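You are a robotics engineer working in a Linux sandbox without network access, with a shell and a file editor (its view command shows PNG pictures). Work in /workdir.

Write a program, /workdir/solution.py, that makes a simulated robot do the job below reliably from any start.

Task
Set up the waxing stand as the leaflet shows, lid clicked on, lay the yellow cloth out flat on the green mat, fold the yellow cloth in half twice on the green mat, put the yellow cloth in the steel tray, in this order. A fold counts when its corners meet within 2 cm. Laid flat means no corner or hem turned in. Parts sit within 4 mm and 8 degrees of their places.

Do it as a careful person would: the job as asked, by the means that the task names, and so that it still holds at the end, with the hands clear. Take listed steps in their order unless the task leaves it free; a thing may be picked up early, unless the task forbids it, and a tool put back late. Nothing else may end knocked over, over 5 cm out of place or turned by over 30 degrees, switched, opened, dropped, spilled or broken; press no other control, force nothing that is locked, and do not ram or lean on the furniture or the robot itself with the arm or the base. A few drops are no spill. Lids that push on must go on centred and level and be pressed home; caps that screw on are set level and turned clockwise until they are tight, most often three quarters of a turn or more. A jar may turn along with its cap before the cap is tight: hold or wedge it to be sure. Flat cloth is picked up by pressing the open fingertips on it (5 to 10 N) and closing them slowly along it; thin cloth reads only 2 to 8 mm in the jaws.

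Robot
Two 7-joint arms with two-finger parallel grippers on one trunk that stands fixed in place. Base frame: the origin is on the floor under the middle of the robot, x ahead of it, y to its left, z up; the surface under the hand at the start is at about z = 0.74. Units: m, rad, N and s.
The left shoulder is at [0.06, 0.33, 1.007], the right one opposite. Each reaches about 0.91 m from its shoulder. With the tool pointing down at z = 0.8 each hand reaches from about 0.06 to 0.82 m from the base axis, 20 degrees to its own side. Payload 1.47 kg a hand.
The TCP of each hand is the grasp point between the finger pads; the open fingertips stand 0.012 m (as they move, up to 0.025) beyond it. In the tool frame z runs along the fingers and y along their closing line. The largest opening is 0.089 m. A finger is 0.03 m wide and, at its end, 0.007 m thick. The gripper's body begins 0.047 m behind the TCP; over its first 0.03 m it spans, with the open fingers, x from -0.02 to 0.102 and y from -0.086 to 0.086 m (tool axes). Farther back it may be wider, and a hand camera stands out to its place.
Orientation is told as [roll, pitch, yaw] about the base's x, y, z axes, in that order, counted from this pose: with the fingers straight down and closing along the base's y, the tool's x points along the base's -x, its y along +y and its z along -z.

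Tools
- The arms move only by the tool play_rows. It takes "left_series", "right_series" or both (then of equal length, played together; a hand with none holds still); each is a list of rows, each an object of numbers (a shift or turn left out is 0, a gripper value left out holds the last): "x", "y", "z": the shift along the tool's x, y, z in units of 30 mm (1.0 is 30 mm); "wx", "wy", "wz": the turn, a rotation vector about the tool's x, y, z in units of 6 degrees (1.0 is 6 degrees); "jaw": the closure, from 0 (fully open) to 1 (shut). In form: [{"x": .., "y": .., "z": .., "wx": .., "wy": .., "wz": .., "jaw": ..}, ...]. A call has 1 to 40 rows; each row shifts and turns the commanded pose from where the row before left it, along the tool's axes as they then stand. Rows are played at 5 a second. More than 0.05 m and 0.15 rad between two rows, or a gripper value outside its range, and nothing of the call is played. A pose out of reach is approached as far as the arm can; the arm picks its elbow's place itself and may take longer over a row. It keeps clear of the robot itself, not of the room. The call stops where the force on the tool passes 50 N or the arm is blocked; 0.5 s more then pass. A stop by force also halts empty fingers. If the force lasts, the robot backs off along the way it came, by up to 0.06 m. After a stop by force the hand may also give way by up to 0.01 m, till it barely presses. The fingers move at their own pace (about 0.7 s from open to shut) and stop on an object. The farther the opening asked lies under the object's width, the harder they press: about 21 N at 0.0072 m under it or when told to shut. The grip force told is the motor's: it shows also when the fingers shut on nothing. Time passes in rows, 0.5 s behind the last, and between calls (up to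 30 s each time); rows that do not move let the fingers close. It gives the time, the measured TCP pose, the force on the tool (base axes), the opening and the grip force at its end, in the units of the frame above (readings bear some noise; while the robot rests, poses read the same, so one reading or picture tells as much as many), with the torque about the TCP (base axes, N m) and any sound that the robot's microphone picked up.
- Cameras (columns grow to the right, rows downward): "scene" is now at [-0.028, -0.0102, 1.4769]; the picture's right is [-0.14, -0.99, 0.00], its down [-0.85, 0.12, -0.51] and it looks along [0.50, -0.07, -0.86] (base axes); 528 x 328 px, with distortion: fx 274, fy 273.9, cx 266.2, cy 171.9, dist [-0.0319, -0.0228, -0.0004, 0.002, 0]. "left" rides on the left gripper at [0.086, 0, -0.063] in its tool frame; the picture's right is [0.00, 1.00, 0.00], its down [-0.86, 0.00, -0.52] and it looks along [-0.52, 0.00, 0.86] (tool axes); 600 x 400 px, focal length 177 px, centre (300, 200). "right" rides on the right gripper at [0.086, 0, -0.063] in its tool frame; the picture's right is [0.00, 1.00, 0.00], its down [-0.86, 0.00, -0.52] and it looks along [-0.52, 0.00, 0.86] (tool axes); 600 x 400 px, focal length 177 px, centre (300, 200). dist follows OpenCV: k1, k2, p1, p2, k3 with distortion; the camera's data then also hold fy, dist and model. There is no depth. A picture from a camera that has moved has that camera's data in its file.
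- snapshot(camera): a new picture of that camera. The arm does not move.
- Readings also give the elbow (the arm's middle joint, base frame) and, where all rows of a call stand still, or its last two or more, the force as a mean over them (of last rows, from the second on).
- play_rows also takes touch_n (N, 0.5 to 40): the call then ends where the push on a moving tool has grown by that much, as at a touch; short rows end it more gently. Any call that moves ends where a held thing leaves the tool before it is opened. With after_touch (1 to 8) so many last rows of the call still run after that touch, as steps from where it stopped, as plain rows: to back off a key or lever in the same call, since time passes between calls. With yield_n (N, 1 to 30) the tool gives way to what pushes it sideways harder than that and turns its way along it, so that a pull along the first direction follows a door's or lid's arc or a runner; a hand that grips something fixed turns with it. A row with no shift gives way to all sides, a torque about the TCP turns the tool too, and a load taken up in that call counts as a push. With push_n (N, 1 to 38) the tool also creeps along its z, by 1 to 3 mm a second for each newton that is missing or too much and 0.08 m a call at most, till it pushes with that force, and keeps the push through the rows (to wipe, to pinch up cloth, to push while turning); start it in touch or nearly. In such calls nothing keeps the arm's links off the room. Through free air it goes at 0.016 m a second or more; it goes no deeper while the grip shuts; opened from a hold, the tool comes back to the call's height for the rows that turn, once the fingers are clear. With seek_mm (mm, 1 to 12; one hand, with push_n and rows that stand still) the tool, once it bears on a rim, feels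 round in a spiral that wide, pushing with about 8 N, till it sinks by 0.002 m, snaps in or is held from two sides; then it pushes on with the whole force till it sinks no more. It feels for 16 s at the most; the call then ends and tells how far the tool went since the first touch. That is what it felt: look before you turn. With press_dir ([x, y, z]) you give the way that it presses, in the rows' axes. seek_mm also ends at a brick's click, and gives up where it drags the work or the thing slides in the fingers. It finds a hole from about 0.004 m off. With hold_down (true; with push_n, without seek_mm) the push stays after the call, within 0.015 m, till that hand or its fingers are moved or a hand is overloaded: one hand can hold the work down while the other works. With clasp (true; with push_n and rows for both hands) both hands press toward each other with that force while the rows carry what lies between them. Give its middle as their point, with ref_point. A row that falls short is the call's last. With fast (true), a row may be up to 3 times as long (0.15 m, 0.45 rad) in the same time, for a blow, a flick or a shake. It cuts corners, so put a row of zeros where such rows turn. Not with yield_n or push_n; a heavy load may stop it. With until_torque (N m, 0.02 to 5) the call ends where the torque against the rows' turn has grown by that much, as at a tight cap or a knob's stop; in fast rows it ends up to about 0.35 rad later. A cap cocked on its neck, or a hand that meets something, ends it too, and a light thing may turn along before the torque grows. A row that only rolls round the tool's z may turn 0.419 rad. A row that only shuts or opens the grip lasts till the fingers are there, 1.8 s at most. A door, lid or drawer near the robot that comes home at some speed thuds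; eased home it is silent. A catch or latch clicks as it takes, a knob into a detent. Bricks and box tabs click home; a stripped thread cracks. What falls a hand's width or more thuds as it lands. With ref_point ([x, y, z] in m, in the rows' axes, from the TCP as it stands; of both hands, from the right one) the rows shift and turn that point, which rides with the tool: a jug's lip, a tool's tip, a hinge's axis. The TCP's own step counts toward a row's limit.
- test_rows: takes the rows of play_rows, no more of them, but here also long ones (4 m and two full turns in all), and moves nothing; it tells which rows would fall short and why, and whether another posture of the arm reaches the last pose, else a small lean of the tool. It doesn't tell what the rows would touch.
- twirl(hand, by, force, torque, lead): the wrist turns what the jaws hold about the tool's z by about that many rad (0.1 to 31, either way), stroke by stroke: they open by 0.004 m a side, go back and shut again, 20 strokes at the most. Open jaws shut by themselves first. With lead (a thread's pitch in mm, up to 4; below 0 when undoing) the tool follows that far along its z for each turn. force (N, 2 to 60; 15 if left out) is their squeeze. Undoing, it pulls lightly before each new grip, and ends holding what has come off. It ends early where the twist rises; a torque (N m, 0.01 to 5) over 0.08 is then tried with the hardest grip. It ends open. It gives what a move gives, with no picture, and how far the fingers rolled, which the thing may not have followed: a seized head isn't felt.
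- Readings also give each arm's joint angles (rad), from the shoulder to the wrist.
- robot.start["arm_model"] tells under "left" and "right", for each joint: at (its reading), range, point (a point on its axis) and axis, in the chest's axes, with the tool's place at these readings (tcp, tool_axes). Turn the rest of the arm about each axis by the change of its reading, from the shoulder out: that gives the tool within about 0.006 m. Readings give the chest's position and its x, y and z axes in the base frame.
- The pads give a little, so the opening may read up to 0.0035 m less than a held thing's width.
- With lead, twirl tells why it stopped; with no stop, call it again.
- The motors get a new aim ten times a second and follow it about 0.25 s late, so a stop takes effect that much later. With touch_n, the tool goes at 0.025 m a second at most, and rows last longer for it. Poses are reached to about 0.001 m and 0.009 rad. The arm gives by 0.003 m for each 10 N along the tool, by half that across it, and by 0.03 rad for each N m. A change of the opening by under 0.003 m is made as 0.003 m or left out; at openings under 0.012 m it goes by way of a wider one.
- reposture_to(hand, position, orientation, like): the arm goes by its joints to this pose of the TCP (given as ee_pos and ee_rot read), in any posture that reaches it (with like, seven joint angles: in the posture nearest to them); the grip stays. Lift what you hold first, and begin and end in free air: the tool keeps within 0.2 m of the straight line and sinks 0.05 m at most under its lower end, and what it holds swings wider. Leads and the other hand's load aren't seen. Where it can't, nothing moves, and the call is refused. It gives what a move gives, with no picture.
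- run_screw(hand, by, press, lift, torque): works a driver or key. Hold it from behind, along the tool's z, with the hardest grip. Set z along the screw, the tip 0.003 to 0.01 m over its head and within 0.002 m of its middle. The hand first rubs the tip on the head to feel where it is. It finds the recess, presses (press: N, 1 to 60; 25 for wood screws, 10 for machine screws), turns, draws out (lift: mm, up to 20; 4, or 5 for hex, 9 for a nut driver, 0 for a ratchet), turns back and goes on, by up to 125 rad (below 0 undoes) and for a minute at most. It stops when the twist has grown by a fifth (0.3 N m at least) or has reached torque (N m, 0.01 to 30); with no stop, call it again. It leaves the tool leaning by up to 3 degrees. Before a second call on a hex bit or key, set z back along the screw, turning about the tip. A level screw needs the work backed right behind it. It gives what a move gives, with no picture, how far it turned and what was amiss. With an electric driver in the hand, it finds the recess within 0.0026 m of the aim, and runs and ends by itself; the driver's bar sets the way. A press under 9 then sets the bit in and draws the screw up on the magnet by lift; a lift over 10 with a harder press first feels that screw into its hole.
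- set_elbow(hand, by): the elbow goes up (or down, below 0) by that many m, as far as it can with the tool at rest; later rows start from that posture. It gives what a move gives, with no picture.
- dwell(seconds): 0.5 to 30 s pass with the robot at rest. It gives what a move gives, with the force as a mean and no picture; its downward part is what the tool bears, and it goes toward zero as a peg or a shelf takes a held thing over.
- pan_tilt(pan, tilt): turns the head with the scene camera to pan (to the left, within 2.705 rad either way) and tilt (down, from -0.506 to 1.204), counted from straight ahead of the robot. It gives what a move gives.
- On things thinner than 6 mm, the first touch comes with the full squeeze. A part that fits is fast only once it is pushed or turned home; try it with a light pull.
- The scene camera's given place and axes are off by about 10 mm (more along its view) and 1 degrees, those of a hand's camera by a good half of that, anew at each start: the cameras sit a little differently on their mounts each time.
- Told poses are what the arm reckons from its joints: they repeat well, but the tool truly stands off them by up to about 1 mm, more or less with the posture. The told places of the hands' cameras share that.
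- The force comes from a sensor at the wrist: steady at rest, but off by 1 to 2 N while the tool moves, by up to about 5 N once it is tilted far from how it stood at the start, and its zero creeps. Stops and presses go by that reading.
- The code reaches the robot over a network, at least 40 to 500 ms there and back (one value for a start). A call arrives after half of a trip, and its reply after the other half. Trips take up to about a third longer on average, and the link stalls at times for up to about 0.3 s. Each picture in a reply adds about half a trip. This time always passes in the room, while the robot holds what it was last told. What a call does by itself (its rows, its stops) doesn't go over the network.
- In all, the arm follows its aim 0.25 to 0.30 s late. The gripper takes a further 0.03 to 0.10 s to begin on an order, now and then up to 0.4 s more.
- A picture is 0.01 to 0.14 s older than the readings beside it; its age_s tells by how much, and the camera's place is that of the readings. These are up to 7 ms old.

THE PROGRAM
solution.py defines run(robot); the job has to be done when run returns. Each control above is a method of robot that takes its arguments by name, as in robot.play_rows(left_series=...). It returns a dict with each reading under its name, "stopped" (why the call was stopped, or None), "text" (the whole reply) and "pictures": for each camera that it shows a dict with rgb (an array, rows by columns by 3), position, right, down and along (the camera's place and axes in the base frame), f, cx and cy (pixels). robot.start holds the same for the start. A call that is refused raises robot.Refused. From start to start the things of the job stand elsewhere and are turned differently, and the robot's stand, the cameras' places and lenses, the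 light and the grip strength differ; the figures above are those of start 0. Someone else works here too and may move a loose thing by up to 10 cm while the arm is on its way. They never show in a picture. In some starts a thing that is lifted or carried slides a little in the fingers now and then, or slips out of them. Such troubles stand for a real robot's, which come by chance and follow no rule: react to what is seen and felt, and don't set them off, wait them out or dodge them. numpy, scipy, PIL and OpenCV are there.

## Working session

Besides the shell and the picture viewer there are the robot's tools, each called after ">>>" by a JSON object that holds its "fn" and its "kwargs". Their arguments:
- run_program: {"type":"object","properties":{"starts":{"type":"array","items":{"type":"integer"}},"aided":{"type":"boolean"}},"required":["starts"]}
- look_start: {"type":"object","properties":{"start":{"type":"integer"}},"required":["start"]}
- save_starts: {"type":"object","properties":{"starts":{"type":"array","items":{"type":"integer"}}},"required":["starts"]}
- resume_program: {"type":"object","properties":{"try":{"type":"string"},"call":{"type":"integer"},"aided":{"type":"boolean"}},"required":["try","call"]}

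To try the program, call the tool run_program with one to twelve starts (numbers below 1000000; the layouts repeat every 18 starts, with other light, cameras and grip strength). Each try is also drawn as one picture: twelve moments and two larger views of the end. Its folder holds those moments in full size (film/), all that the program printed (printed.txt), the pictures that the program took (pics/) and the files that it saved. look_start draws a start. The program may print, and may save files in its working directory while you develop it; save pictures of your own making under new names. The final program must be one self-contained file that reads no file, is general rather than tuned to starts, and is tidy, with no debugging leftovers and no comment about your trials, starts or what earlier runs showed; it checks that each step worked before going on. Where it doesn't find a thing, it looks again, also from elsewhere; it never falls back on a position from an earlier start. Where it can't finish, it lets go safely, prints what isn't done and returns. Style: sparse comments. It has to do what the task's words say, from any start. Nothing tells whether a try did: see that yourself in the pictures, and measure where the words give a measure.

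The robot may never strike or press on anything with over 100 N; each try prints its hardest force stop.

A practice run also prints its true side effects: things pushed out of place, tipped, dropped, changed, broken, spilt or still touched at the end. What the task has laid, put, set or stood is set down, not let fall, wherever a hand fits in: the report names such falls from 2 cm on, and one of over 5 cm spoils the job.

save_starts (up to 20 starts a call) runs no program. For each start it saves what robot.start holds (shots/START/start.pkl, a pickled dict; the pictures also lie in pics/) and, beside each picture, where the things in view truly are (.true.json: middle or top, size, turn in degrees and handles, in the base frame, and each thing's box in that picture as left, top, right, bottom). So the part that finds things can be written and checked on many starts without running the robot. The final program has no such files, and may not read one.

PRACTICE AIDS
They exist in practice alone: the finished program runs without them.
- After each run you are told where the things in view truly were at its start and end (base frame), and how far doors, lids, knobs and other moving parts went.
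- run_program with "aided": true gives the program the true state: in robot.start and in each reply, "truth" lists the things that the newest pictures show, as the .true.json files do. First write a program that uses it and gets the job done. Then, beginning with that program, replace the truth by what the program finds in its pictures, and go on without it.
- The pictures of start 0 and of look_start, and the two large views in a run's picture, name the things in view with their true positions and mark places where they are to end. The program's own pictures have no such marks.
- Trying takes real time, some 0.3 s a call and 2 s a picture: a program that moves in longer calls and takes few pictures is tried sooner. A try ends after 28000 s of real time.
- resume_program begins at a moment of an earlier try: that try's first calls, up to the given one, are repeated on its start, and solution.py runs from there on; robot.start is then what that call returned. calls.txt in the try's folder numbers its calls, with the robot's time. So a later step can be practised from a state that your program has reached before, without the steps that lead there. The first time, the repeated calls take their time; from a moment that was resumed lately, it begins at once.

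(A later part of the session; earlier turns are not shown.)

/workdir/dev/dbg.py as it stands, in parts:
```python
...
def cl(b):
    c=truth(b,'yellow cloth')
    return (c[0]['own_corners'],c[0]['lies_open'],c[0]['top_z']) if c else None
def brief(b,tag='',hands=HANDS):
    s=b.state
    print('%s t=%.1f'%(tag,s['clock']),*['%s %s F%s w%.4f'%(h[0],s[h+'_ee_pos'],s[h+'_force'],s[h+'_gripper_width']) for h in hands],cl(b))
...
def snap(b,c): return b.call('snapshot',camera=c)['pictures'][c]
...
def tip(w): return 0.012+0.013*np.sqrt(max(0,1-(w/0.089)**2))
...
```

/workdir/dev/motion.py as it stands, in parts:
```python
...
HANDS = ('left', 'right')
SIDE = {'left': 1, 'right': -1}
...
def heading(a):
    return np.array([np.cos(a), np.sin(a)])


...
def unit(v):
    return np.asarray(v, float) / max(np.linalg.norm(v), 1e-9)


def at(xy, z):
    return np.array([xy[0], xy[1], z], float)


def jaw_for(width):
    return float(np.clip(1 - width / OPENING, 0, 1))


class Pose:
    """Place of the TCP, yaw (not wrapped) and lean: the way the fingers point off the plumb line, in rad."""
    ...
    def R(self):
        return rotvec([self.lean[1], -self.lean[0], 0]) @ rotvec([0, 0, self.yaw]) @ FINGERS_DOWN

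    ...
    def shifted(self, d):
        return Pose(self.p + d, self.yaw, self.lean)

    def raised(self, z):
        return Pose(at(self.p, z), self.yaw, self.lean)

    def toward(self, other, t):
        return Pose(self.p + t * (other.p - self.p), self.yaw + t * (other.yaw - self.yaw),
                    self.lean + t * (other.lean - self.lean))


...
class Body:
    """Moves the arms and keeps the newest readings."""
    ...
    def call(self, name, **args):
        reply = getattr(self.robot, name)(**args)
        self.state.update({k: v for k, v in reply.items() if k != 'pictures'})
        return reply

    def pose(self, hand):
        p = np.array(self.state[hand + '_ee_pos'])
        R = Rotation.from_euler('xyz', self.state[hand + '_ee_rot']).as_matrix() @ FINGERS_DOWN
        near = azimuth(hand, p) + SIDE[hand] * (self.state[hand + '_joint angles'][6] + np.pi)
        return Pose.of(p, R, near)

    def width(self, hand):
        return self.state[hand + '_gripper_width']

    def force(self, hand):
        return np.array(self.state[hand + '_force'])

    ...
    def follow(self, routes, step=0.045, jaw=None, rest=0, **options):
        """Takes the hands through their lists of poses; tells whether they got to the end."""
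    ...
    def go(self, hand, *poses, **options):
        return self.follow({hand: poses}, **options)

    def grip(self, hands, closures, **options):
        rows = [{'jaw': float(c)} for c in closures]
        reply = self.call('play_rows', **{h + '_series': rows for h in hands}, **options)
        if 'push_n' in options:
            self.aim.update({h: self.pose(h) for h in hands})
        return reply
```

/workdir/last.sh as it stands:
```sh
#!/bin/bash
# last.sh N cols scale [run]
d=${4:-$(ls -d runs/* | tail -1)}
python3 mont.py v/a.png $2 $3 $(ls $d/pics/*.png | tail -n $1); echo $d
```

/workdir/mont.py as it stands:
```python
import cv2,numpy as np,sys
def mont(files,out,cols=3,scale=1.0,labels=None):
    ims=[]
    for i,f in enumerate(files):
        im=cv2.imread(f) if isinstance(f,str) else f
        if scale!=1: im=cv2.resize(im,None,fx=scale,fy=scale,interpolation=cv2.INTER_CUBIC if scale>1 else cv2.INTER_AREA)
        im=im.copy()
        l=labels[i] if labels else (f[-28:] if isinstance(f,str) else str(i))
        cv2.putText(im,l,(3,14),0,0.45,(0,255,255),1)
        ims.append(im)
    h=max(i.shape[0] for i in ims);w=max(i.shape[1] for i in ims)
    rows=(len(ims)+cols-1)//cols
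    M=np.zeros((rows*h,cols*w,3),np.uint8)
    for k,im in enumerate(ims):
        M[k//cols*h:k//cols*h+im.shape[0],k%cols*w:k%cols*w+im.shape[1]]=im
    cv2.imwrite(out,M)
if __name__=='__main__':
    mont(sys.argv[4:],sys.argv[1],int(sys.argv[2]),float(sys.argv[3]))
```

View /workdir/v/a.png

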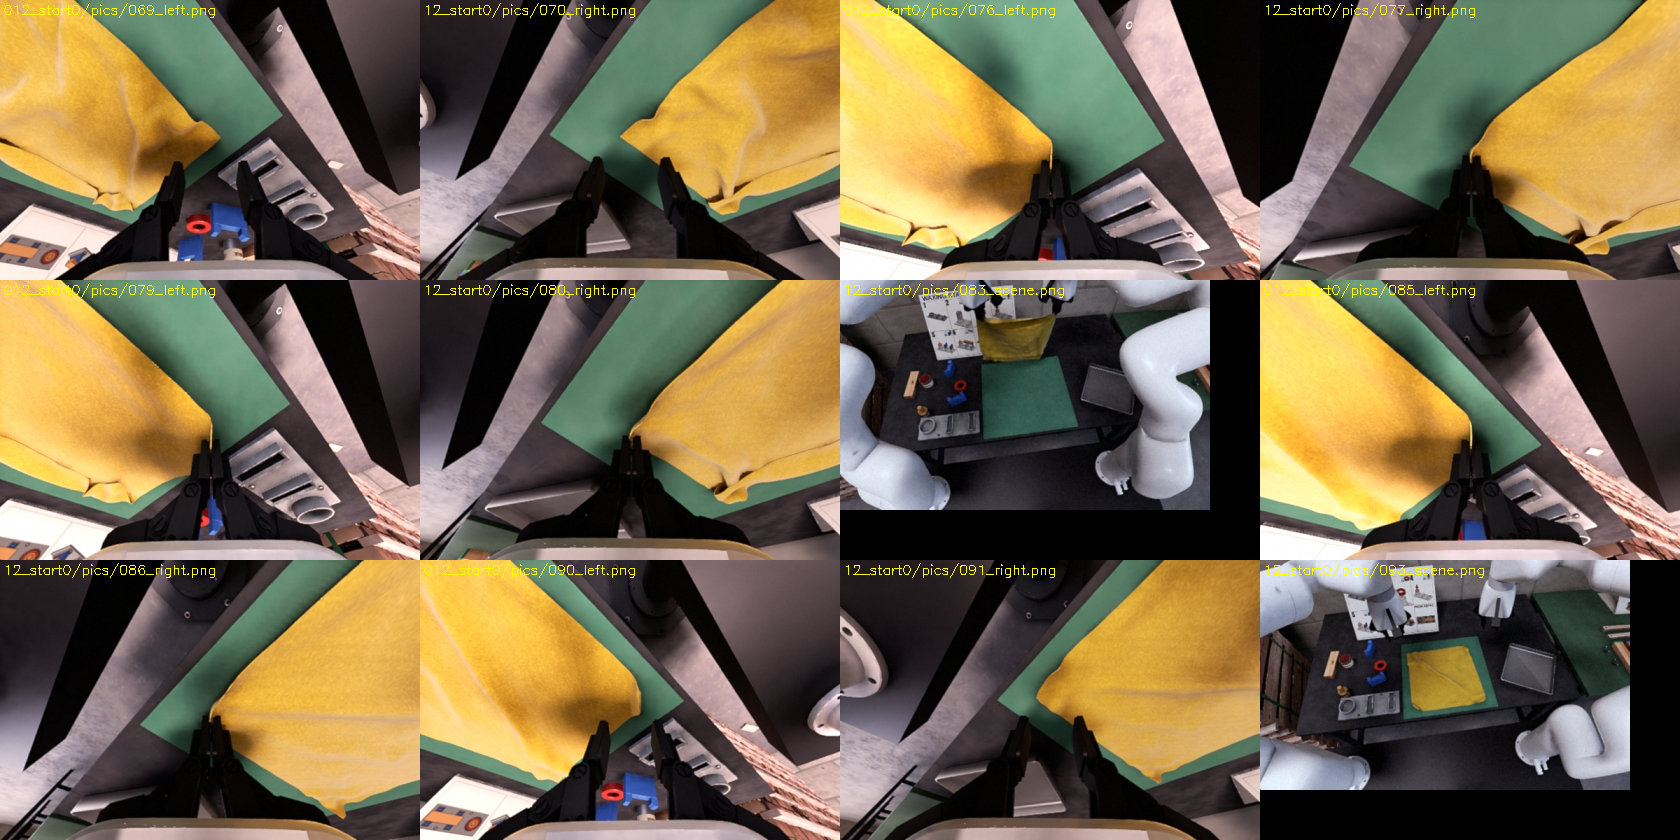

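```bash
cd /workdir; tail -1 runs/012_start0/calls.txt; cat dev/motion.py dev/dbg.py > solution.py; cat >> solution.py <<'E'
def run(robot):
    b=Body(robot);t=time.time()
    b.go('right',Pose([0.45,-0.35,1.0],-0.3))
    b.go('left',Pose([0.47,-0.04,0.98],0.0,[-0.15,0]));snap(b,'left')
    b.go('left',Pose([0.33,0.08,0.82],0.0));snap(b,'left')
    b.go('left',Pose([0.60,0.11,0.82],0.0));snap(b,'left')
    b.go('left',Pose([0.45,0.25,1.0],0.3))
    b.go('right',Pose([0.33,-0.19,0.82],0.0));snap(b,'right')
    b.go('right',Pose([0.60,-0.17,0.82],0.0));snap(b,'right')
    b.go('right',Pose([0.57,-0.17,0.81],-1.5));snap(b,'right')
    b.go('right',Pose([0.45,-0.25,0.95],-0.3));brief(b)
    print(time.time()-t)
E
```

```text
72 114.3 s snapshot
```

>>> {"fn": "resume_program", "kwargs": {"try": "runs/012_start0", "call": 72, "aided": true}}

```text
start 0: the program ran to its end; ended at 134 s after 15 calls; force stops 0; side effects: none; picture: runs/013_start0/film.png
truly, at the start (base frame, m): wax pot middle [0.537, 0.386, 0.769], turned -16.0 degrees; felt dauber middle [0.383, 0.382, 0.777], turned -5.0 degrees; billet rest middle [0.43, 0.245, 0.767], turned 23.0 degrees; billet rest middle [0.6, 0.287, 0.767], turned -104.0 degrees; sample billet middle [0.55, 0.465, 0.752], turned 175.0 degrees; pot lid middle [0.51, 0.237, 0.748], turned -161.0 degrees; yellow cloth middle [0.429, -0.445, 0.763], its own corners [[0.423, -0.402, 0.745], [0.339, -0.497, 0.774], [0.42, -0.467, 0.774], [0.565, -0.412, 0.741]], 28% lying open; green mat top [0.435, -0.055, 0.743], turned -90.0 degrees; wax tray top [0.403, -0.431, 0.744], turned -117.0 degrees; steel tray middle [0.403, -0.431, 0.752], turned -117.0 degrees; leaflet middle [0.789, 0.153, 0.873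], turned -90.0 degrees
truly, at the end (base frame, m): wax pot middle [0.537, 0.386, 0.769], turned -16.0 degrees; felt dauber middle [0.383, 0.382, 0.777], turned -5.0 degrees; billet rest middle [0.43, 0.245, 0.767], turned 23.0 degrees; billet rest middle [0.6, 0.287, 0.767], turned -104.0 degrees; sample billet middle [0.55, 0.465, 0.752], turned 175.0 degrees; pot lid middle [0.51, 0.237, 0.748], turned -161.0 degrees; yellow cloth middle [0.417, -0.045, 0.746], its own corners [[0.271, -0.2, 0.757], [0.279, 0.087, 0.744], [0.565, 0.117, 0.747], [0.557, -0.17, 0.768]], 93% lying open; green mat top [0.435, -0.055, 0.743], turned -90.0 degrees; wax tray top [0.397, -0.435, 0.744], turned -118.0 degrees; steel tray middle [0.397, -0.435, 0.752], turned -118.0 degrees; leaflet middle [0.789, 0.153, 0.873], turned -90.0 degrees
 t=134.0 l [0.45, 0.2499, 1.0002] F[0.0, 0.1, 0.0] w0.0399 r [0.4491, -0.2503, 0.9498] F[0.4, 0.0, -0.1] w0.0397 ([[0.271, -0.2, 0.757], [0.279, 0.087, 0.744], [0.565, 0.117, 0.747], [0.557, -0.17, 0.768]], 0.93, 0.768)
18.572405576705933
```

```bash
cd /workdir; ./last.sh 6 3 0.9
```

```text
runs/013_start0
```

View /workdir/v/a.png

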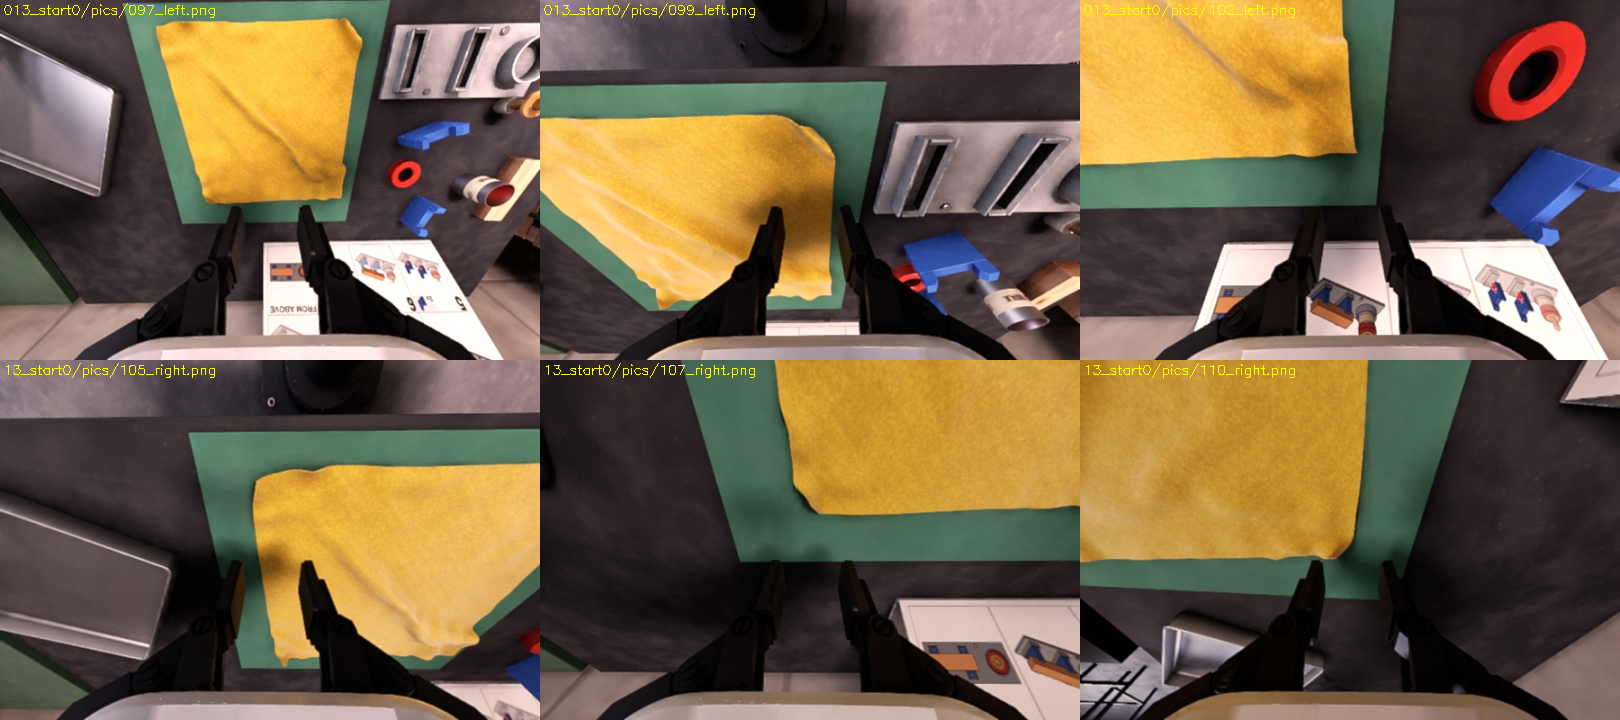

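```bash
cd /workdir; cat dev/motion.py dev/dbg.py > solution.py; cat >> solution.py <<'E'
def run(robot):
    b=Body(robot);t=time.time()
    def stroke(h,c,out,yaw,z=0.7725,a=-0.05,e=0.03):
        o=heading(out);c=np.array(c)
        b.go(h,Pose(at(c+a*o,0.83),yaw),Pose(at(c+a*o,z),yaw),jaw=1)
        b.go(h,Pose(at(c+e*o,z),yaw),step=0.01);brief(b,'stroked',[h])
        b.go(h,b.aim[h].raised(0.82));snap(b,h);brief(b,'up',[h])
    def press(h,c,yaw,n=5):
        b.go(h,Pose(at(c,0.82),yaw),Pose(at(c,0.775),yaw),jaw=1)
        b.grip([h],[1]*8,push_n=n);brief(b,'pressed',[h])
        b.go(h,b.aim[h].raised(0.82));snap(b,h);brief(b,'up',[h])
    stroke('right',[0.557,-0.17],-0.785,-2.356)
    press('right',[0.553,-0.166],-2.356)
    press('right',[0.277,-0.194],-0.785)
    b.go('right',Pose([0.45,-0.35,1.0],-0.3))
    press('left',[0.283,0.083],0.785)
    stroke('left',[0.279,0.087],2.356,0.785)
    b.go('left',Pose([0.47,-0.04,0.98],0.0,[-0.15,0]));snap(b,'left');brief(b)
    print(time.time()-t)
E
```

```text
(no output)
```

>>> {"fn": "resume_program", "kwargs": {"try": "runs/012_start0", "call": 72, "aided": true}}

```text
start 0: the program ran to its end; ended at 149 s after 23 calls; force stops 0; side effects: none; picture: runs/014_start0/film.png
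truly, at the start (base frame, m): wax pot middle [0.537, 0.386, 0.769], turned -16.0 degrees; felt dauber middle [0.383, 0.382, 0.777], turned -5.0 degrees; billet rest middle [0.43, 0.245, 0.767], turned 23.0 degrees; billet rest middle [0.6, 0.287, 0.767], turned -104.0 degrees; sample billet middle [0.55, 0.465, 0.752], turned 175.0 degrees; pot lid middle [0.51, 0.237, 0.748], turned -161.0 degrees; yellow cloth middle [0.429, -0.445, 0.763], its own corners [[0.423, -0.402, 0.745], [0.339, -0.497, 0.774], [0.42, -0.467, 0.774], [0.565, -0.412, 0.741]], 28% lying open; green mat top [0.435, -0.055, 0.743], turned -90.0 degrees; wax tray top [0.403, -0.431, 0.744], turned -117.0 degrees; steel tray middle [0.403, -0.431, 0.752], turned -117.0 degrees; leaflet middle [0.789, 0.153, 0.873], turned -90.0 degrees
truly, at the end (base frame, m): wax pot middle [0.537, 0.386, 0.769], turned -16.0 degrees; felt dauber middle [0.383, 0.382, 0.777], turned -5.0 degrees; billet rest middle [0.43, 0.245, 0.767], turned 23.0 degrees; billet rest middle [0.6, 0.287, 0.767], turned -104.0 degrees; sample billet middle [0.55, 0.465, 0.752], turned 175.0 degrees; pot lid middle [0.51, 0.237, 0.748], turned -161.0 degrees; yellow cloth middle [0.417, -0.045, 0.746], its own corners [[0.268, -0.204, 0.748], [0.276, 0.089, 0.744], [0.565, 0.117, 0.747], [0.571, -0.186, 0.758]], 94% lying open; green mat top [0.435, -0.055, 0.743], turned -90.0 degrees; wax tray top [0.397, -0.435, 0.744], turned -118.0 degrees; steel tray middle [0.397, -0.435, 0.752], turned -118.0 degrees; leaflet middle [0.789, 0.153, 0.873], turned -90.0 degrees
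stroked t=120.9 r [0.578, -0.1916, 0.7722] F[0.3, 0.0, -0.2] w0.0000 ([[0.271, -0.2, 0.757], [0.279, 0.087, 0.744], [0.565, 0.117, 0.747], [0.573, -0.188, 0.747]], 0.94, 0.761)
up t=122.0 r [0.5771, -0.1921, 0.8196] F[0.3, -0.3, 0.0] w0.0000 ([[0.271, -0.2, 0.757], [0.279, 0.087, 0.744], [0.565, 0.117, 0.747], [0.57, -0.185, 0.759]], 0.94, 0.761)
pressed t=125.5 r [0.553, -0.1665, 0.7684] F[-2.0, -0.8, 5.0] w0.0000 ([[0.271, -0.2, 0.757], [0.279, 0.087, 0.744], [0.565, 0.117, 0.747], [0.57, -0.186, 0.756]], 0.94, 0.761)
up t=126.7 r [0.5526, -0.1662, 0.8184] F[0.5, 0.2, 0.3] w0.0000 ([[0.271, -0.2, 0.757], [0.279, 0.087, 0.744], [0.565, 0.117, 0.747], [0.571, -0.186, 0.758]], 0.94, 0.761)
pressed t=132.4 r [0.277, -0.1939, 0.7685] F[0.2, -0.5, 2.7] w0.0000 ([[0.269, -0.204, 0.743], [0.279, 0.087, 0.744], [0.565, 0.117, 0.747], [0.571, -0.186, 0.758]], 0.94, 0.761)
up t=133.5 r [0.2763, -0.1948, 0.8187] F[0.2, -0.3, 0.3] w0.0000 ([[0.268, -0.204, 0.748], [0.279, 0.087, 0.744], [0.565, 0.117, 0.747], [0.571, -0.186, 0.758]], 0.94, 0.761)
pressed t=140.1 l [0.2821, 0.0836, 0.7688] F[0.0, 0.1, 2.1] w0.0000 ([[0.268, -0.204, 0.748], [0.279, 0.087, 0.743], [0.565, 0.117, 0.747], [0.571, -0.186, 0.758]], 0.94, 0.761)
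up t=141.1 l [0.2814, 0.084, 0.8183] F[0.2, -0.2, -0.5] w0.0000 ([[0.268, -0.204, 0.748], [0.279, 0.087, 0.744], [0.565, 0.117, 0.747], [0.571, -0.186, 0.758]], 0.94, 0.761)
stroked t=145.1 l [0.2576, 0.1084, 0.7709] F[0.3, 0.3, -0.1] w0.0000 ([[0.268, -0.204, 0.748], [0.276, 0.089, 0.744], [0.565, 0.117, 0.747], [0.571, -0.186, 0.758]], 0.94, 0.761)
up t=146.1 l [0.2572, 0.1087, 0.8183] F[-0.1, 0.1, -0.3] w0.0000 ([[0.268, -0.204, 0.748], [0.276, 0.089, 0.744], [0.565, 0.117, 0.747], [0.571, -0.186, 0.758]], 0.94, 0.761)
 t=148.4 l [0.4697, -0.0393, 0.9785] F[0.3, -0.1, -0.3] w0.0000 r [0.4496, -0.3502, 0.999] F[0.3, -0.1, 0.2] w0.0000 ([[0.268, -0.204, 0.748], [0.276, 0.089, 0.744], [0.565, 0.117, 0.747], [0.571, -0.186, 0.758]], 0.94, 0.761)
44.3508734703064
```

```bash
cd /workdir; ./last.sh 6 3 0.9; cut -c1-200 $(ls -d runs/* | tail -1)/printed.txt
```

```text
runs/014_start0
stroked t=120.9 r [0.578, -0.1916, 0.7722] F[0.3, 0.0, -0.2] w0.0000 ([[0.271, -0.2, 0.757], [0.279, 0.087, 0.744], [0.565, 0.117, 0.747], [0.573, -0.188, 0.747]], 0.94, 0.761)
up t=122.0 r [0.5771, -0.1921, 0.8196] F[0.3, -0.3, 0.0] w0.0000 ([[0.271, -0.2, 0.757], [0.279, 0.087, 0.744], [0.565, 0.117, 0.747], [0.57, -0.185, 0.759]], 0.94, 0.761)
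pressed t=125.5 r [0.553, -0.1665, 0.7684] F[-2.0, -0.8, 5.0] w0.0000 ([[0.271, -0.2, 0.757], [0.279, 0.087, 0.744], [0.565, 0.117, 0.747], [0.57, -0.186, 0.756]], 0.94, 0.761)
up t=126.7 r [0.5526, -0.1662, 0.8184] F[0.5, 0.2, 0.3] w0.0000 ([[0.271, -0.2, 0.757], [0.279, 0.087, 0.744], [0.565, 0.117, 0.747], [0.571, -0.186, 0.758]], 0.94, 0.761)
pressed t=132.4 r [0.277, -0.1939, 0.7685] F[0.2, -0.5, 2.7] w0.0000 ([[0.269, -0.204, 0.743], [0.279, 0.087, 0.744], [0.565, 0.117, 0.747], [0.571, -0.186, 0.758]], 0.94, 0.761)
up t=133.5 r [0.2763, -0.1948, 0.8187] F[0.2, -0.3, 0.3] w0.0000 ([[0.268, -0.204, 0.748], [0.279, 0.087, 0.744], [0.565, 0.117, 0.747], [0.571, -0.186, 0.758]], 0.94, 0.761)
pressed t=140.1 l [0.2821, 0.0836, 0.7688] F[0.0, 0.1, 2.1] w0.0000 ([[0.268, -0.204, 0.748], [0.279, 0.087, 0.743], [0.565, 0.117, 0.747], [0.571, -0.186, 0.758]], 0.94, 0.761)
up t=141.1 l [0.2814, 0.084, 0.8183] F[0.2, -0.2, -0.5] w0.0000 ([[0.268, -0.204, 0.748], [0.279, 0.087, 0.744], [0.565, 0.117, 0.747], [0.571, -0.186, 0.758]], 0.94, 0.761)
stroked t=145.1 l [0.2576, 0.1084, 0.7709] F[0.3, 0.3, -0.1] w0.0000 ([[0.268, -0.204, 0.748], [0.276, 0.089, 0.744], [0.565, 0.117, 0.747], [0.571, -0.186, 0.758]], 0.94, 0.761)
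up t=146.1 l [0.2572, 0.1087, 0.8183] F[-0.1, 0.1, -0.3] w0.0000 ([[0.268, -0.204, 0.748], [0.276, 0.089, 0.744], [0.565, 0.117, 0.747], [0.571, -0.186, 0.758]], 0.94, 0.761)
 t=148.4 l [0.4697, -0.0393, 0.9785] F[0.3, -0.1, -0.3] w0.0000 r [0.4496, -0.3502, 0.999] F[0.3, -0.1, 0.2] w0.0000 ([[0.268, -0.204, 0.748], [0.276, 0.089, 0.744], [0.565, 0.117, 0.747], [0.571, -0.
44.3508734703064
```

View /workdir/v/a.png

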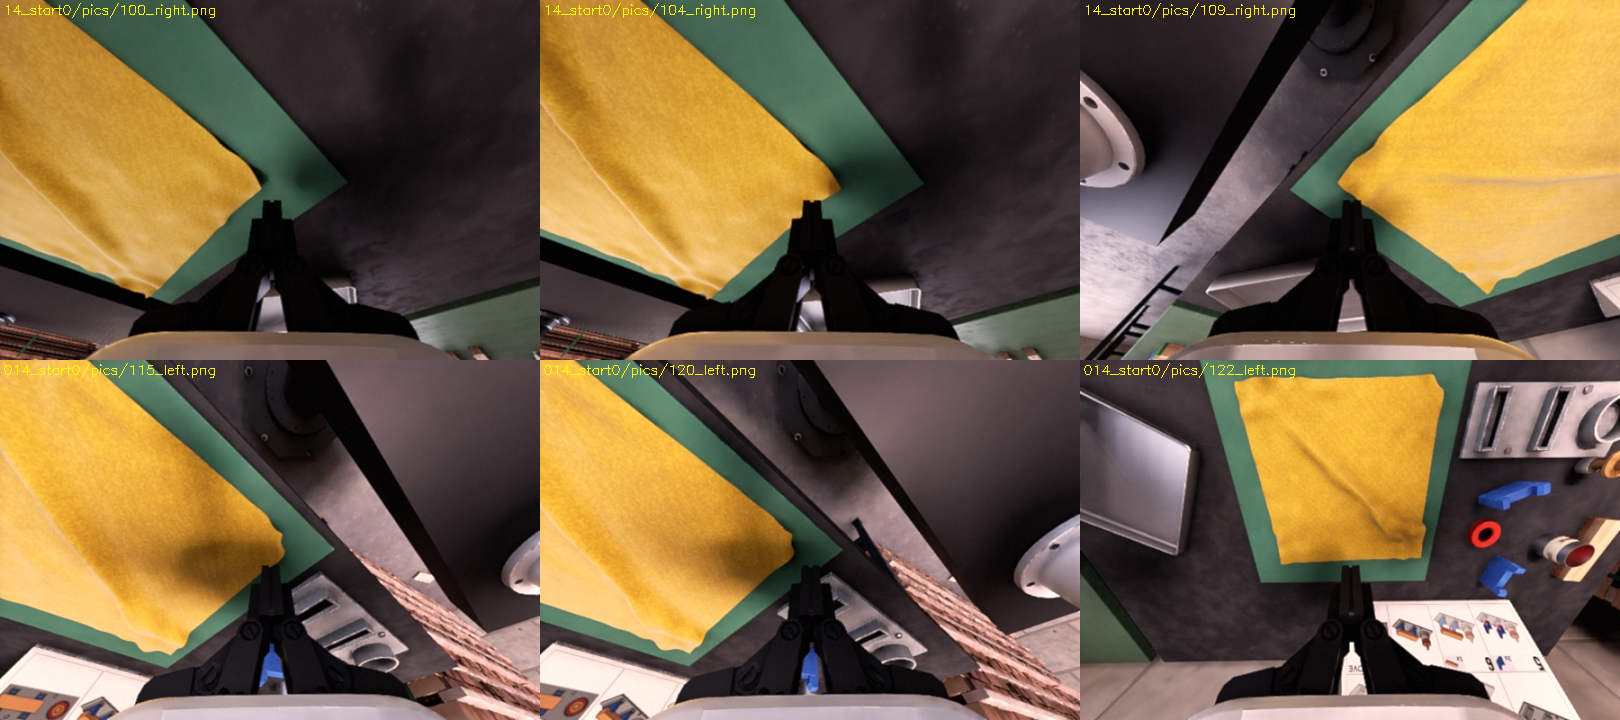

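```bash
cd /workdir; tail -1 runs/014_start0/calls.txt; cat >> dev/dbg.py <<'E'
def own(b): return np.array(cl(b)[0])
def pinch2(b,poses,shift,w0=0.05,push=5,zt=0.743,n=8):
    """poses: start centre; shift: dict of base-frame xy shifts while closing"""
    j0=jaw_for(w0);hs=list(poses)
    b.follow({h:[p.raised(0.80),p.raised(zt+tip(w0)+0.006)] for h,p in poses.items()},jaw=j0)
    b.grip(hs,[j0]*7,push_n=push)
    series={}
    for h in hs:
        d=b.aim[h].R.T@at(shift[h],0)/n/0.03
        series[h+'_series']=[dict(x=float(d[0]),y=float(d[1]),jaw=float(j)) for j in np.linspace(j0,1,n+1)[1:]]+[dict(jaw=1.)]*2
    b.call('play_rows',**series,push_n=push);b.aim.update({h:b.pose(h) for h in hs})
    brief(b,'pinched',hs)
E
cat dev/motion.py dev/dbg.py > solution.py; cat >> solution.py <<'E'
def run(robot):
    b=Body(robot);t=time.time()
    c=own(b)[:,:2];mid=c.mean(0)
    src={'left':c[2],'right':c[3]};dst={'left':c[1],'right':c[0]}
    D={h:unit(mid-src[h]) for h in HANDS};E={h:unit(mid-dst[h]) for h in HANDS}
    P={h:Pose(at(src[h]+0.013*D[h],0.8),2.356*SIDE[h]) for h in HANDS}
    b.follow({h:[Pose([0.5,-0.05+0.16*SIDE[h],0.95],1.0*SIDE[h]),P[h].raised(0.85)] for h in HANDS})
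    pinch2(b,P,{h:0.012*D[h] for h in HANDS});snap(b,'left');snap(b,'right')
    A={h:b.aim[h] for h in HANDS}
    b.follow({h:[A[h].raised(0.795)] for h in HANDS},step=0.015);brief(b)
    if min(b.width(h) for h in HANDS)<0.001: return
    Z={h:Pose(at(dst[h]+0.022*E[h],0.776),0.785*SIDE[h]) for h in HANDS}
    b.follow({h:[A[h].toward(Z[h],s).raised(0.776+z) for s,z in((0.15,0.065),(0.35,0.105),(0.5,0.115),(0.65,0.105),(0.85,0.055),(1,0.003))] for h in HANDS},step=0.025);brief(b);snap(b,'left');snap(b,'right');snap(b,'scene')
    b.grip(HANDS,[jaw_for(0.02)]);brief(b)
    b.follow({h:[Z[h].shifted(at(-0.045*E[h],-0.002))] for h in HANDS},step=0.01);brief(b)
    b.follow({h:[b.aim[h].raised(0.83)] for h in HANDS});snap(b,'left');snap(b,'right')
    b.follow({'left':[Pose([0.42,0.02,0.98],0.1)],'right':[Pose([0.42,-0.3,0.98],-0.3)]})
    brief(b);snap(b,'left')
    print(time.time()-t)
E
```

```text
95 148.5 s snapshot
```

>>> {"fn": "resume_program", "kwargs": {"try": "runs/014_start0", "call": 95, "aided": true}}

```text
start 0: the program ran to its end; ended at 173 s after 18 calls; force stops 0; side effects: none; picture: runs/015_start0/film.png
truly, at the start (base frame, m): wax pot middle [0.537, 0.386, 0.769], turned -16.0 degrees; felt dauber middle [0.383, 0.382, 0.777], turned -5.0 degrees; billet rest middle [0.43, 0.245, 0.767], turned 23.0 degrees; billet rest middle [0.6, 0.287, 0.767], turned -104.0 degrees; sample billet middle [0.55, 0.465, 0.752], turned 175.0 degrees; pot lid middle [0.51, 0.237, 0.748], turned -161.0 degrees; yellow cloth middle [0.429, -0.445, 0.763], its own corners [[0.423, -0.402, 0.745], [0.339, -0.497, 0.774], [0.42, -0.467, 0.774], [0.565, -0.412, 0.741]], 28% lying open; green mat top [0.435, -0.055, 0.743], turned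 -90.0 degrees; wax tray top [0.403, -0.431, 0.744], turned -117.0 degrees; steel tray middle [0.403, -0.431, 0.752], turned -117.0 degrees; leaflet middle [0.789, 0.153, 0.873], turned -90.0 degrees
truly, at the end (base frame, m): wax pot middle [0.537, 0.386, 0.769], turned -16.0 degrees; felt dauber middle [0.383, 0.382, 0.777], turned -5.0 degrees; billet rest middle [0.43, 0.245, 0.767], turned 23.0 degrees; billet rest middle [0.6, 0.287, 0.767], turned -104.0 degrees; sample billet middle [0.55, 0.465, 0.752], turned 175.0 degrees; pot lid middle [0.51, 0.237, 0.748], turned -161.0 degrees; yellow cloth middle [0.314, -0.055, 0.746], its own corners [[0.272, -0.204, 0.744], [0.278, 0.089, 0.744], [0.239, 0.089, 0.756], [0.238, -0.209, 0.742]], 47% lying open; green mat top [0.435, -0.055, 0.743], turned -90.0 degrees; wax tray top [0.397, -0.435, 0.744], turned -118.0 degrees; steel tray middle [0.397, -0.435, 0.752], turned -118.0 degrees; leaflet middle [0.789, 0.153, 0.873], turned -90.0 degrees
pinched t=159.3 l [0.5487, 0.0955, 0.7685] F[-0.3, -1.5, 3.9] w0.0021 r [0.5526, -0.1676, 0.7686] F[-0.3, 2.1, 3.9] w0.0023 ([[0.271, -0.203, 0.751], [0.276, 0.089, 0.744], [0.555, 0.089, 0.755], [0.553, -0.167, 0.763]], 0.95, 0.763)
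 t=160.8 l [0.5476, 0.0959, 0.7915] F[0.0, -3.0, -0.3] w0.0021 r [0.5522, -0.1674, 0.792] F[0.3, 2.8, 0.3] w0.0023 ([[0.275, -0.203, 0.751], [0.277, 0.089, 0.744], [0.554, 0.089, 0.778], [0.553, -0.166, 0.787]], 0.94, 0.787)
 t=164.9 l [0.2919, 0.0743, 0.7784] F[0.3, -2.1, 2.5] w0.0023 r [0.2829, -0.1885, 0.7781] F[1.2, 2.1, 3.1] w0.0023 ([[0.272, -0.203, 0.747], [0.278, 0.088, 0.744], [0.286, 0.069, 0.765], [0.281, -0.187, 0.772]], 0.38, 0.775)
 t=167.8 l [0.2916, 0.0736, 0.7793] F[0.4, -0.1, 0.0] w0.0204 r [0.2825, -0.1895, 0.7769] F[0.4, 0.0, 0.1] w0.0195 ([[0.272, -0.203, 0.747], [0.278, 0.088, 0.744], [0.286, 0.055, 0.762], [0.289, -0.193, 0.776]], 0.41, 0.776)
 t=169.5 l [0.2585, 0.1063, 0.7711] F[0.0, -0.2, 0.4] w0.0204 r [0.252, -0.2218, 0.7719] F[0.6, -0.2, 0.1] w0.0195 ([[0.272, -0.204, 0.744], [0.278, 0.089, 0.744], [0.254, 0.098, 0.745], [0.238, -0.214, 0.744]], 0.47, 0.758)
 t=172.9 l [0.4202, 0.0213, 0.9774] F[0.0, 0.2, 0.4] w0.0204 r [0.4201, -0.3004, 0.9784] F[0.4, -0.3, 0.0] w0.0195 ([[0.272, -0.204, 0.744], [0.278, 0.089, 0.744], [0.239, 0.089, 0.756], [0.238, -0.209, 0.742]], 0.47, 0.758)
53.302114725112915
```

```bash
cd /workdir; ./last.sh 8 4 0.7
```

```text
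runs/015_start0
```

View /workdir/v/a.png

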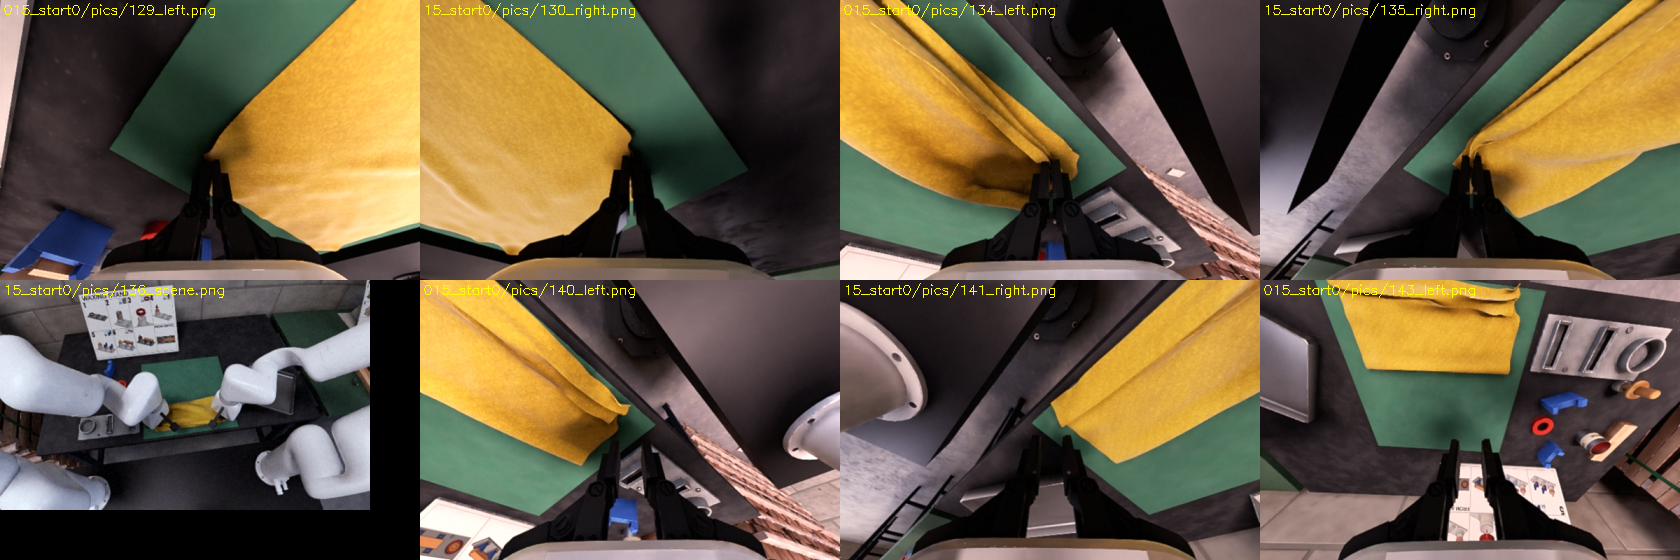

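```bash
cd /workdir; cat >> dev/dbg.py <<'E'
def edge_pinch(b,pts,ins,yaws,w0=0.04,s=0.028,k=1.0,push=5,n=8,lean=None,zt=0.743):
    hs=list(pts);j0=jaw_for(w0)
    P={}
    for h in hs:
        L=np.zeros(2) if lean is None else lean[h]
        t=np.linalg.norm(L)
        # lowest fingertip edge on the aimed point
        xy=pts[h]+(s-w0/2)*ins[h]
        z=zt+0.006+tip(w0)*np.cos(t)+0.015*np.sin(t)
        if t>0: xy=xy-unit(L)*(tip(w0)*np.sin(t)-0.008*np.cos(t))
        P[h]=Pose(at(xy,z),yaws[h],L)
    b.follow({h:[P[h].raised(0.81),P[h]] for h in hs},jaw=j0)
    b.grip(hs,[j0]*7,push_n=push)
    series={}
    for h in hs:
        d=b.aim[h].R.T@at((k-0.5)*w0*ins[h],0)/n/0.03
        series[h+'_series']=[dict(x=float(d[0]),y=float(d[1]),jaw=float(j)) for j in np.linspace(j0,1,n+1)[1:]]+[dict(jaw=1.)]*2
    b.call('play_rows',**series,push_n=push);b.aim.update({h:b.pose(h) for h in hs})
E
cat dev/motion.py dev/dbg.py > solution.py; cat >> solution.py <<'E'
def run(robot):
    b=Body(robot);t=time.time()
    V=[(0.04,0.028,1.0,5,0),(0.035,0.020,1.0,5,0),(0.045,0.025,0.8,3,0),(0.04,0.028,1.0,5,0.35),(0.04,0.015,1.0,5,0),(0.05,0.030,1.0,5,0.35)]
    for i,(w0,s,k,push,tl) in enumerate(V):
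        c=own(b)[:,:2];mid=c.mean(0)
        far=i%2==1
        idx={'left':2,'right':3} if far else {'left':1,'right':0}
        src={h:c[idx[h]] for h in HANDS}
        D={h:unit(mid-src[h]) for h in HANDS}
        Y={h:(2.356 if far else 0.785)*SIDE[h] for h in HANDS}
        lean={h:tl*heading(Y[h]+np.pi) for h in HANDS}
        b.follow({h:[Pose(at(src[h],0.84),Y[h])] for h in HANDS})
        edge_pinch(b,src,D,Y,w0,s,k,push,lean=lean)
        A={h:b.aim[h] for h in HANDS}
        F={h:b.force(h) for h in HANDS}
        b.follow({h:[A[h].shifted([0,0,0.03])] for h in HANDS},step=0.015)
        c2=own(b)
        for h in HANDS:
            P=b.pose(h);print((w0,s,k,push,tl),h,'w',b.width(h),'F',F[h],b.force(h),'corner in tool',np.round(P.R.T@(c2[idx[h]]-P.p)*1000),'moved',np.round((P.p[:2]-src[h])@D[h]*1000))
            snap(b,h)
        b.follow({h:[Pose(at(src[h]+s*D[h],0.775),Y[h])] for h in HANDS},step=0.015)
        b.grip(HANDS,[jaw_for(0.015)])
        b.follow({h:[Pose(at(src[h]-0.025*D[h],0.773),Y[h]),Pose(at(src[h]-0.025*D[h],0.82),Y[h])] for h in HANDS},step=0.015)
        c3=own(b);print('   after',[np.round((c3[idx[h]]-at(src[h],0.743))*1000) for h in HANDS],cl(b)[1],round(b.state['clock']))
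    print(time.time()-t)
E
```

```text
(no output)
```

>>> {"fn": "resume_program", "kwargs": {"try": "runs/014_start0", "call": 95, "aided": true}}

```text
start 0: the program ran to its end; ended at 239 s after 60 calls; force stops 0; side effects: none; picture: runs/016_start0/film.png
truly, at the start (base frame, m): wax pot middle [0.537, 0.386, 0.769], turned -16.0 degrees; felt dauber middle [0.383, 0.382, 0.777], turned -5.0 degrees; billet rest middle [0.43, 0.245, 0.767], turned 23.0 degrees; billet rest middle [0.6, 0.287, 0.767], turned -104.0 degrees; sample billet middle [0.55, 0.465, 0.752], turned 175.0 degrees; pot lid middle [0.51, 0.237, 0.748], turned -161.0 degrees; yellow cloth middle [0.429, -0.445, 0.763], its own corners [[0.423, -0.402, 0.745], [0.339, -0.497, 0.774], [0.42, -0.467, 0.774], [0.565, -0.412, 0.741]], 28% lying open; green mat top [0.435, -0.055, 0.743], turned -90.0 degrees; wax tray top [0.403, -0.431, 0.744], turned -117.0 degrees; steel tray middle [0.403, -0.431, 0.752], turned -117.0 degrees; leaflet middle [0.789, 0.153, 0.873], turned -90.0 degrees
truly, at the end (base frame, m): wax pot middle [0.537, 0.386, 0.769], turned -16.0 degrees; felt dauber middle [0.383, 0.382, 0.777], turned -5.0 degrees; billet rest middle [0.43, 0.245, 0.767], turned 23.0 degrees; billet rest middle [0.6, 0.287, 0.767], turned -104.0 degrees; sample billet middle [0.55, 0.465, 0.752], turned 175.0 degrees; pot lid middle [0.51, 0.237, 0.748], turned -161.0 degrees; yellow cloth middle [0.411, -0.018, 0.745], its own corners [[0.264, -0.171, 0.755], [0.28, 0.104, 0.749], [0.556, 0.146, 0.746], [0.543, -0.161, 0.758]], 93% lying open; green mat top [0.435, -0.055, 0.743], turned -90.0 degrees; wax tray top [0.397, -0.435, 0.744], turned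 -118.0 degrees; leaflet middle [0.789, 0.153, 0.873], turned -90.0 degrees; steel tray middle [0.397, -0.435, 0.752], turned -118.0 degrees
(0.04, 0.028, 1.0, 5, 0) left w 0.0021 F [0.  0.2 2.1] [ 0.1  0.2 -0.4] corner in tool [-1. -0. 17.] moved 28.0
(0.04, 0.028, 1.0, 5, 0) right w 0.0017 F [-1.5 -0.1  7.8] [ 0.5 -0.3 -0.1] corner in tool [ 2.  0. 21.] moved 28.0
   after [array([-11.,  10.,   9.]), array([-12.,  19.,   7.])] 0.98 162
(0.035, 0.02, 1.0, 5, 0) left w 0.0 F [1.5 2.4 3.9] [ 0.2  0.  -0.2] corner in tool [  1. -17.  48.] moved 19.0
(0.035, 0.02, 1.0, 5, 0) right w 0.0017 F [ 2.2 -1.5  5.1] [ 0.5 -0.3  0.1] corner in tool [-1.  0.  7.] moved 20.0
   after [array([ 0., -2.,  3.]), array([-1.,  0., 18.])] 0.98 178
(0.045, 0.025, 0.8, 3, 0) left w 0.0021 F [-0.9 -0.9  3.8] [ 0.3 -1.2  0. ] corner in tool [-2.  0. 17.] moved 15.0
(0.045, 0.025, 0.8, 3, 0) right w 0.0017 F [0.3 0.7 0.1] [ 0.4  0.5 -0.3] corner in tool [ 6.  1. 15.] moved 17.0
   after [array([ 8., -6.,  5.]), array([-8.,  1., 10.])] 0.95 193
(0.04, 0.028, 1.0, 5, 0.35) left w 0.0017 F [0.5 1.8 3.6] [-0.1  0.  -0.1] corner in tool [-10.  -1.  25.] moved 28.0
(0.04, 0.028, 1.0, 5, 0.35) right w 0.0017 F [ 2.1 -2.1  5.3] [ 0.6 -0.2  0.1] corner in tool [-3. -0.  6.] moved 27.0
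   after [array([ 9., 27.,  2.]), array([ 5., 20., 15.])] 0.94 209
(0.04, 0.015, 1.0, 5, 0) left w 0.0021 F [-0.4  0.   3.3] [-0.1  0.1  0. ] corner in tool [ 0. -0. 21.] moved 15.0
(0.04, 0.015, 1.0, 5, 0) right w 0.0017 F [ 0.4 -0.5  0.9] [ 0.5 -0.3 -0.3] corner in tool [-5.  1. 18.] moved 15.0
   after [array([2., 0., 6.]), array([ 2., -2., 12.])] 0.94 224
(0.05, 0.03, 1.0, 5, 0.35) left w 0.0017 F [0.4 1.9 4.9] [0.  0.2 0. ] corner in tool [-11.  -1.  28.] moved 30.0
(0.05, 0.03, 1.0, 5, 0.35) right w 0.0017 F [ 2.7 -2.4  4.9] [ 0.8 -0.5  0.1] corner in tool [-1. -0.  6.] moved 30.0
   after [array([-6.,  0.,  3.]), array([-11.,   1.,  15.])] 0.93 239
159.17295503616333
```

```bash
cd /workdir; ./last.sh 12 4 0.7;  head -3 $(ls -d runs/* | tail -1)/printed.txt
```

```text
runs/016_start0
(0.04, 0.028, 1.0, 5, 0) left w 0.0021 F [0.  0.2 2.1] [ 0.1  0.2 -0.4] corner in tool [-1. -0. 17.] moved 28.0
(0.04, 0.028, 1.0, 5, 0) right w 0.0017 F [-1.5 -0.1  7.8] [ 0.5 -0.3 -0.1] corner in tool [ 2.  0. 21.] moved 28.0
   after [array([-11.,  10.,   9.]), array([-12.,  19.,   7.])] 0.98 162
```

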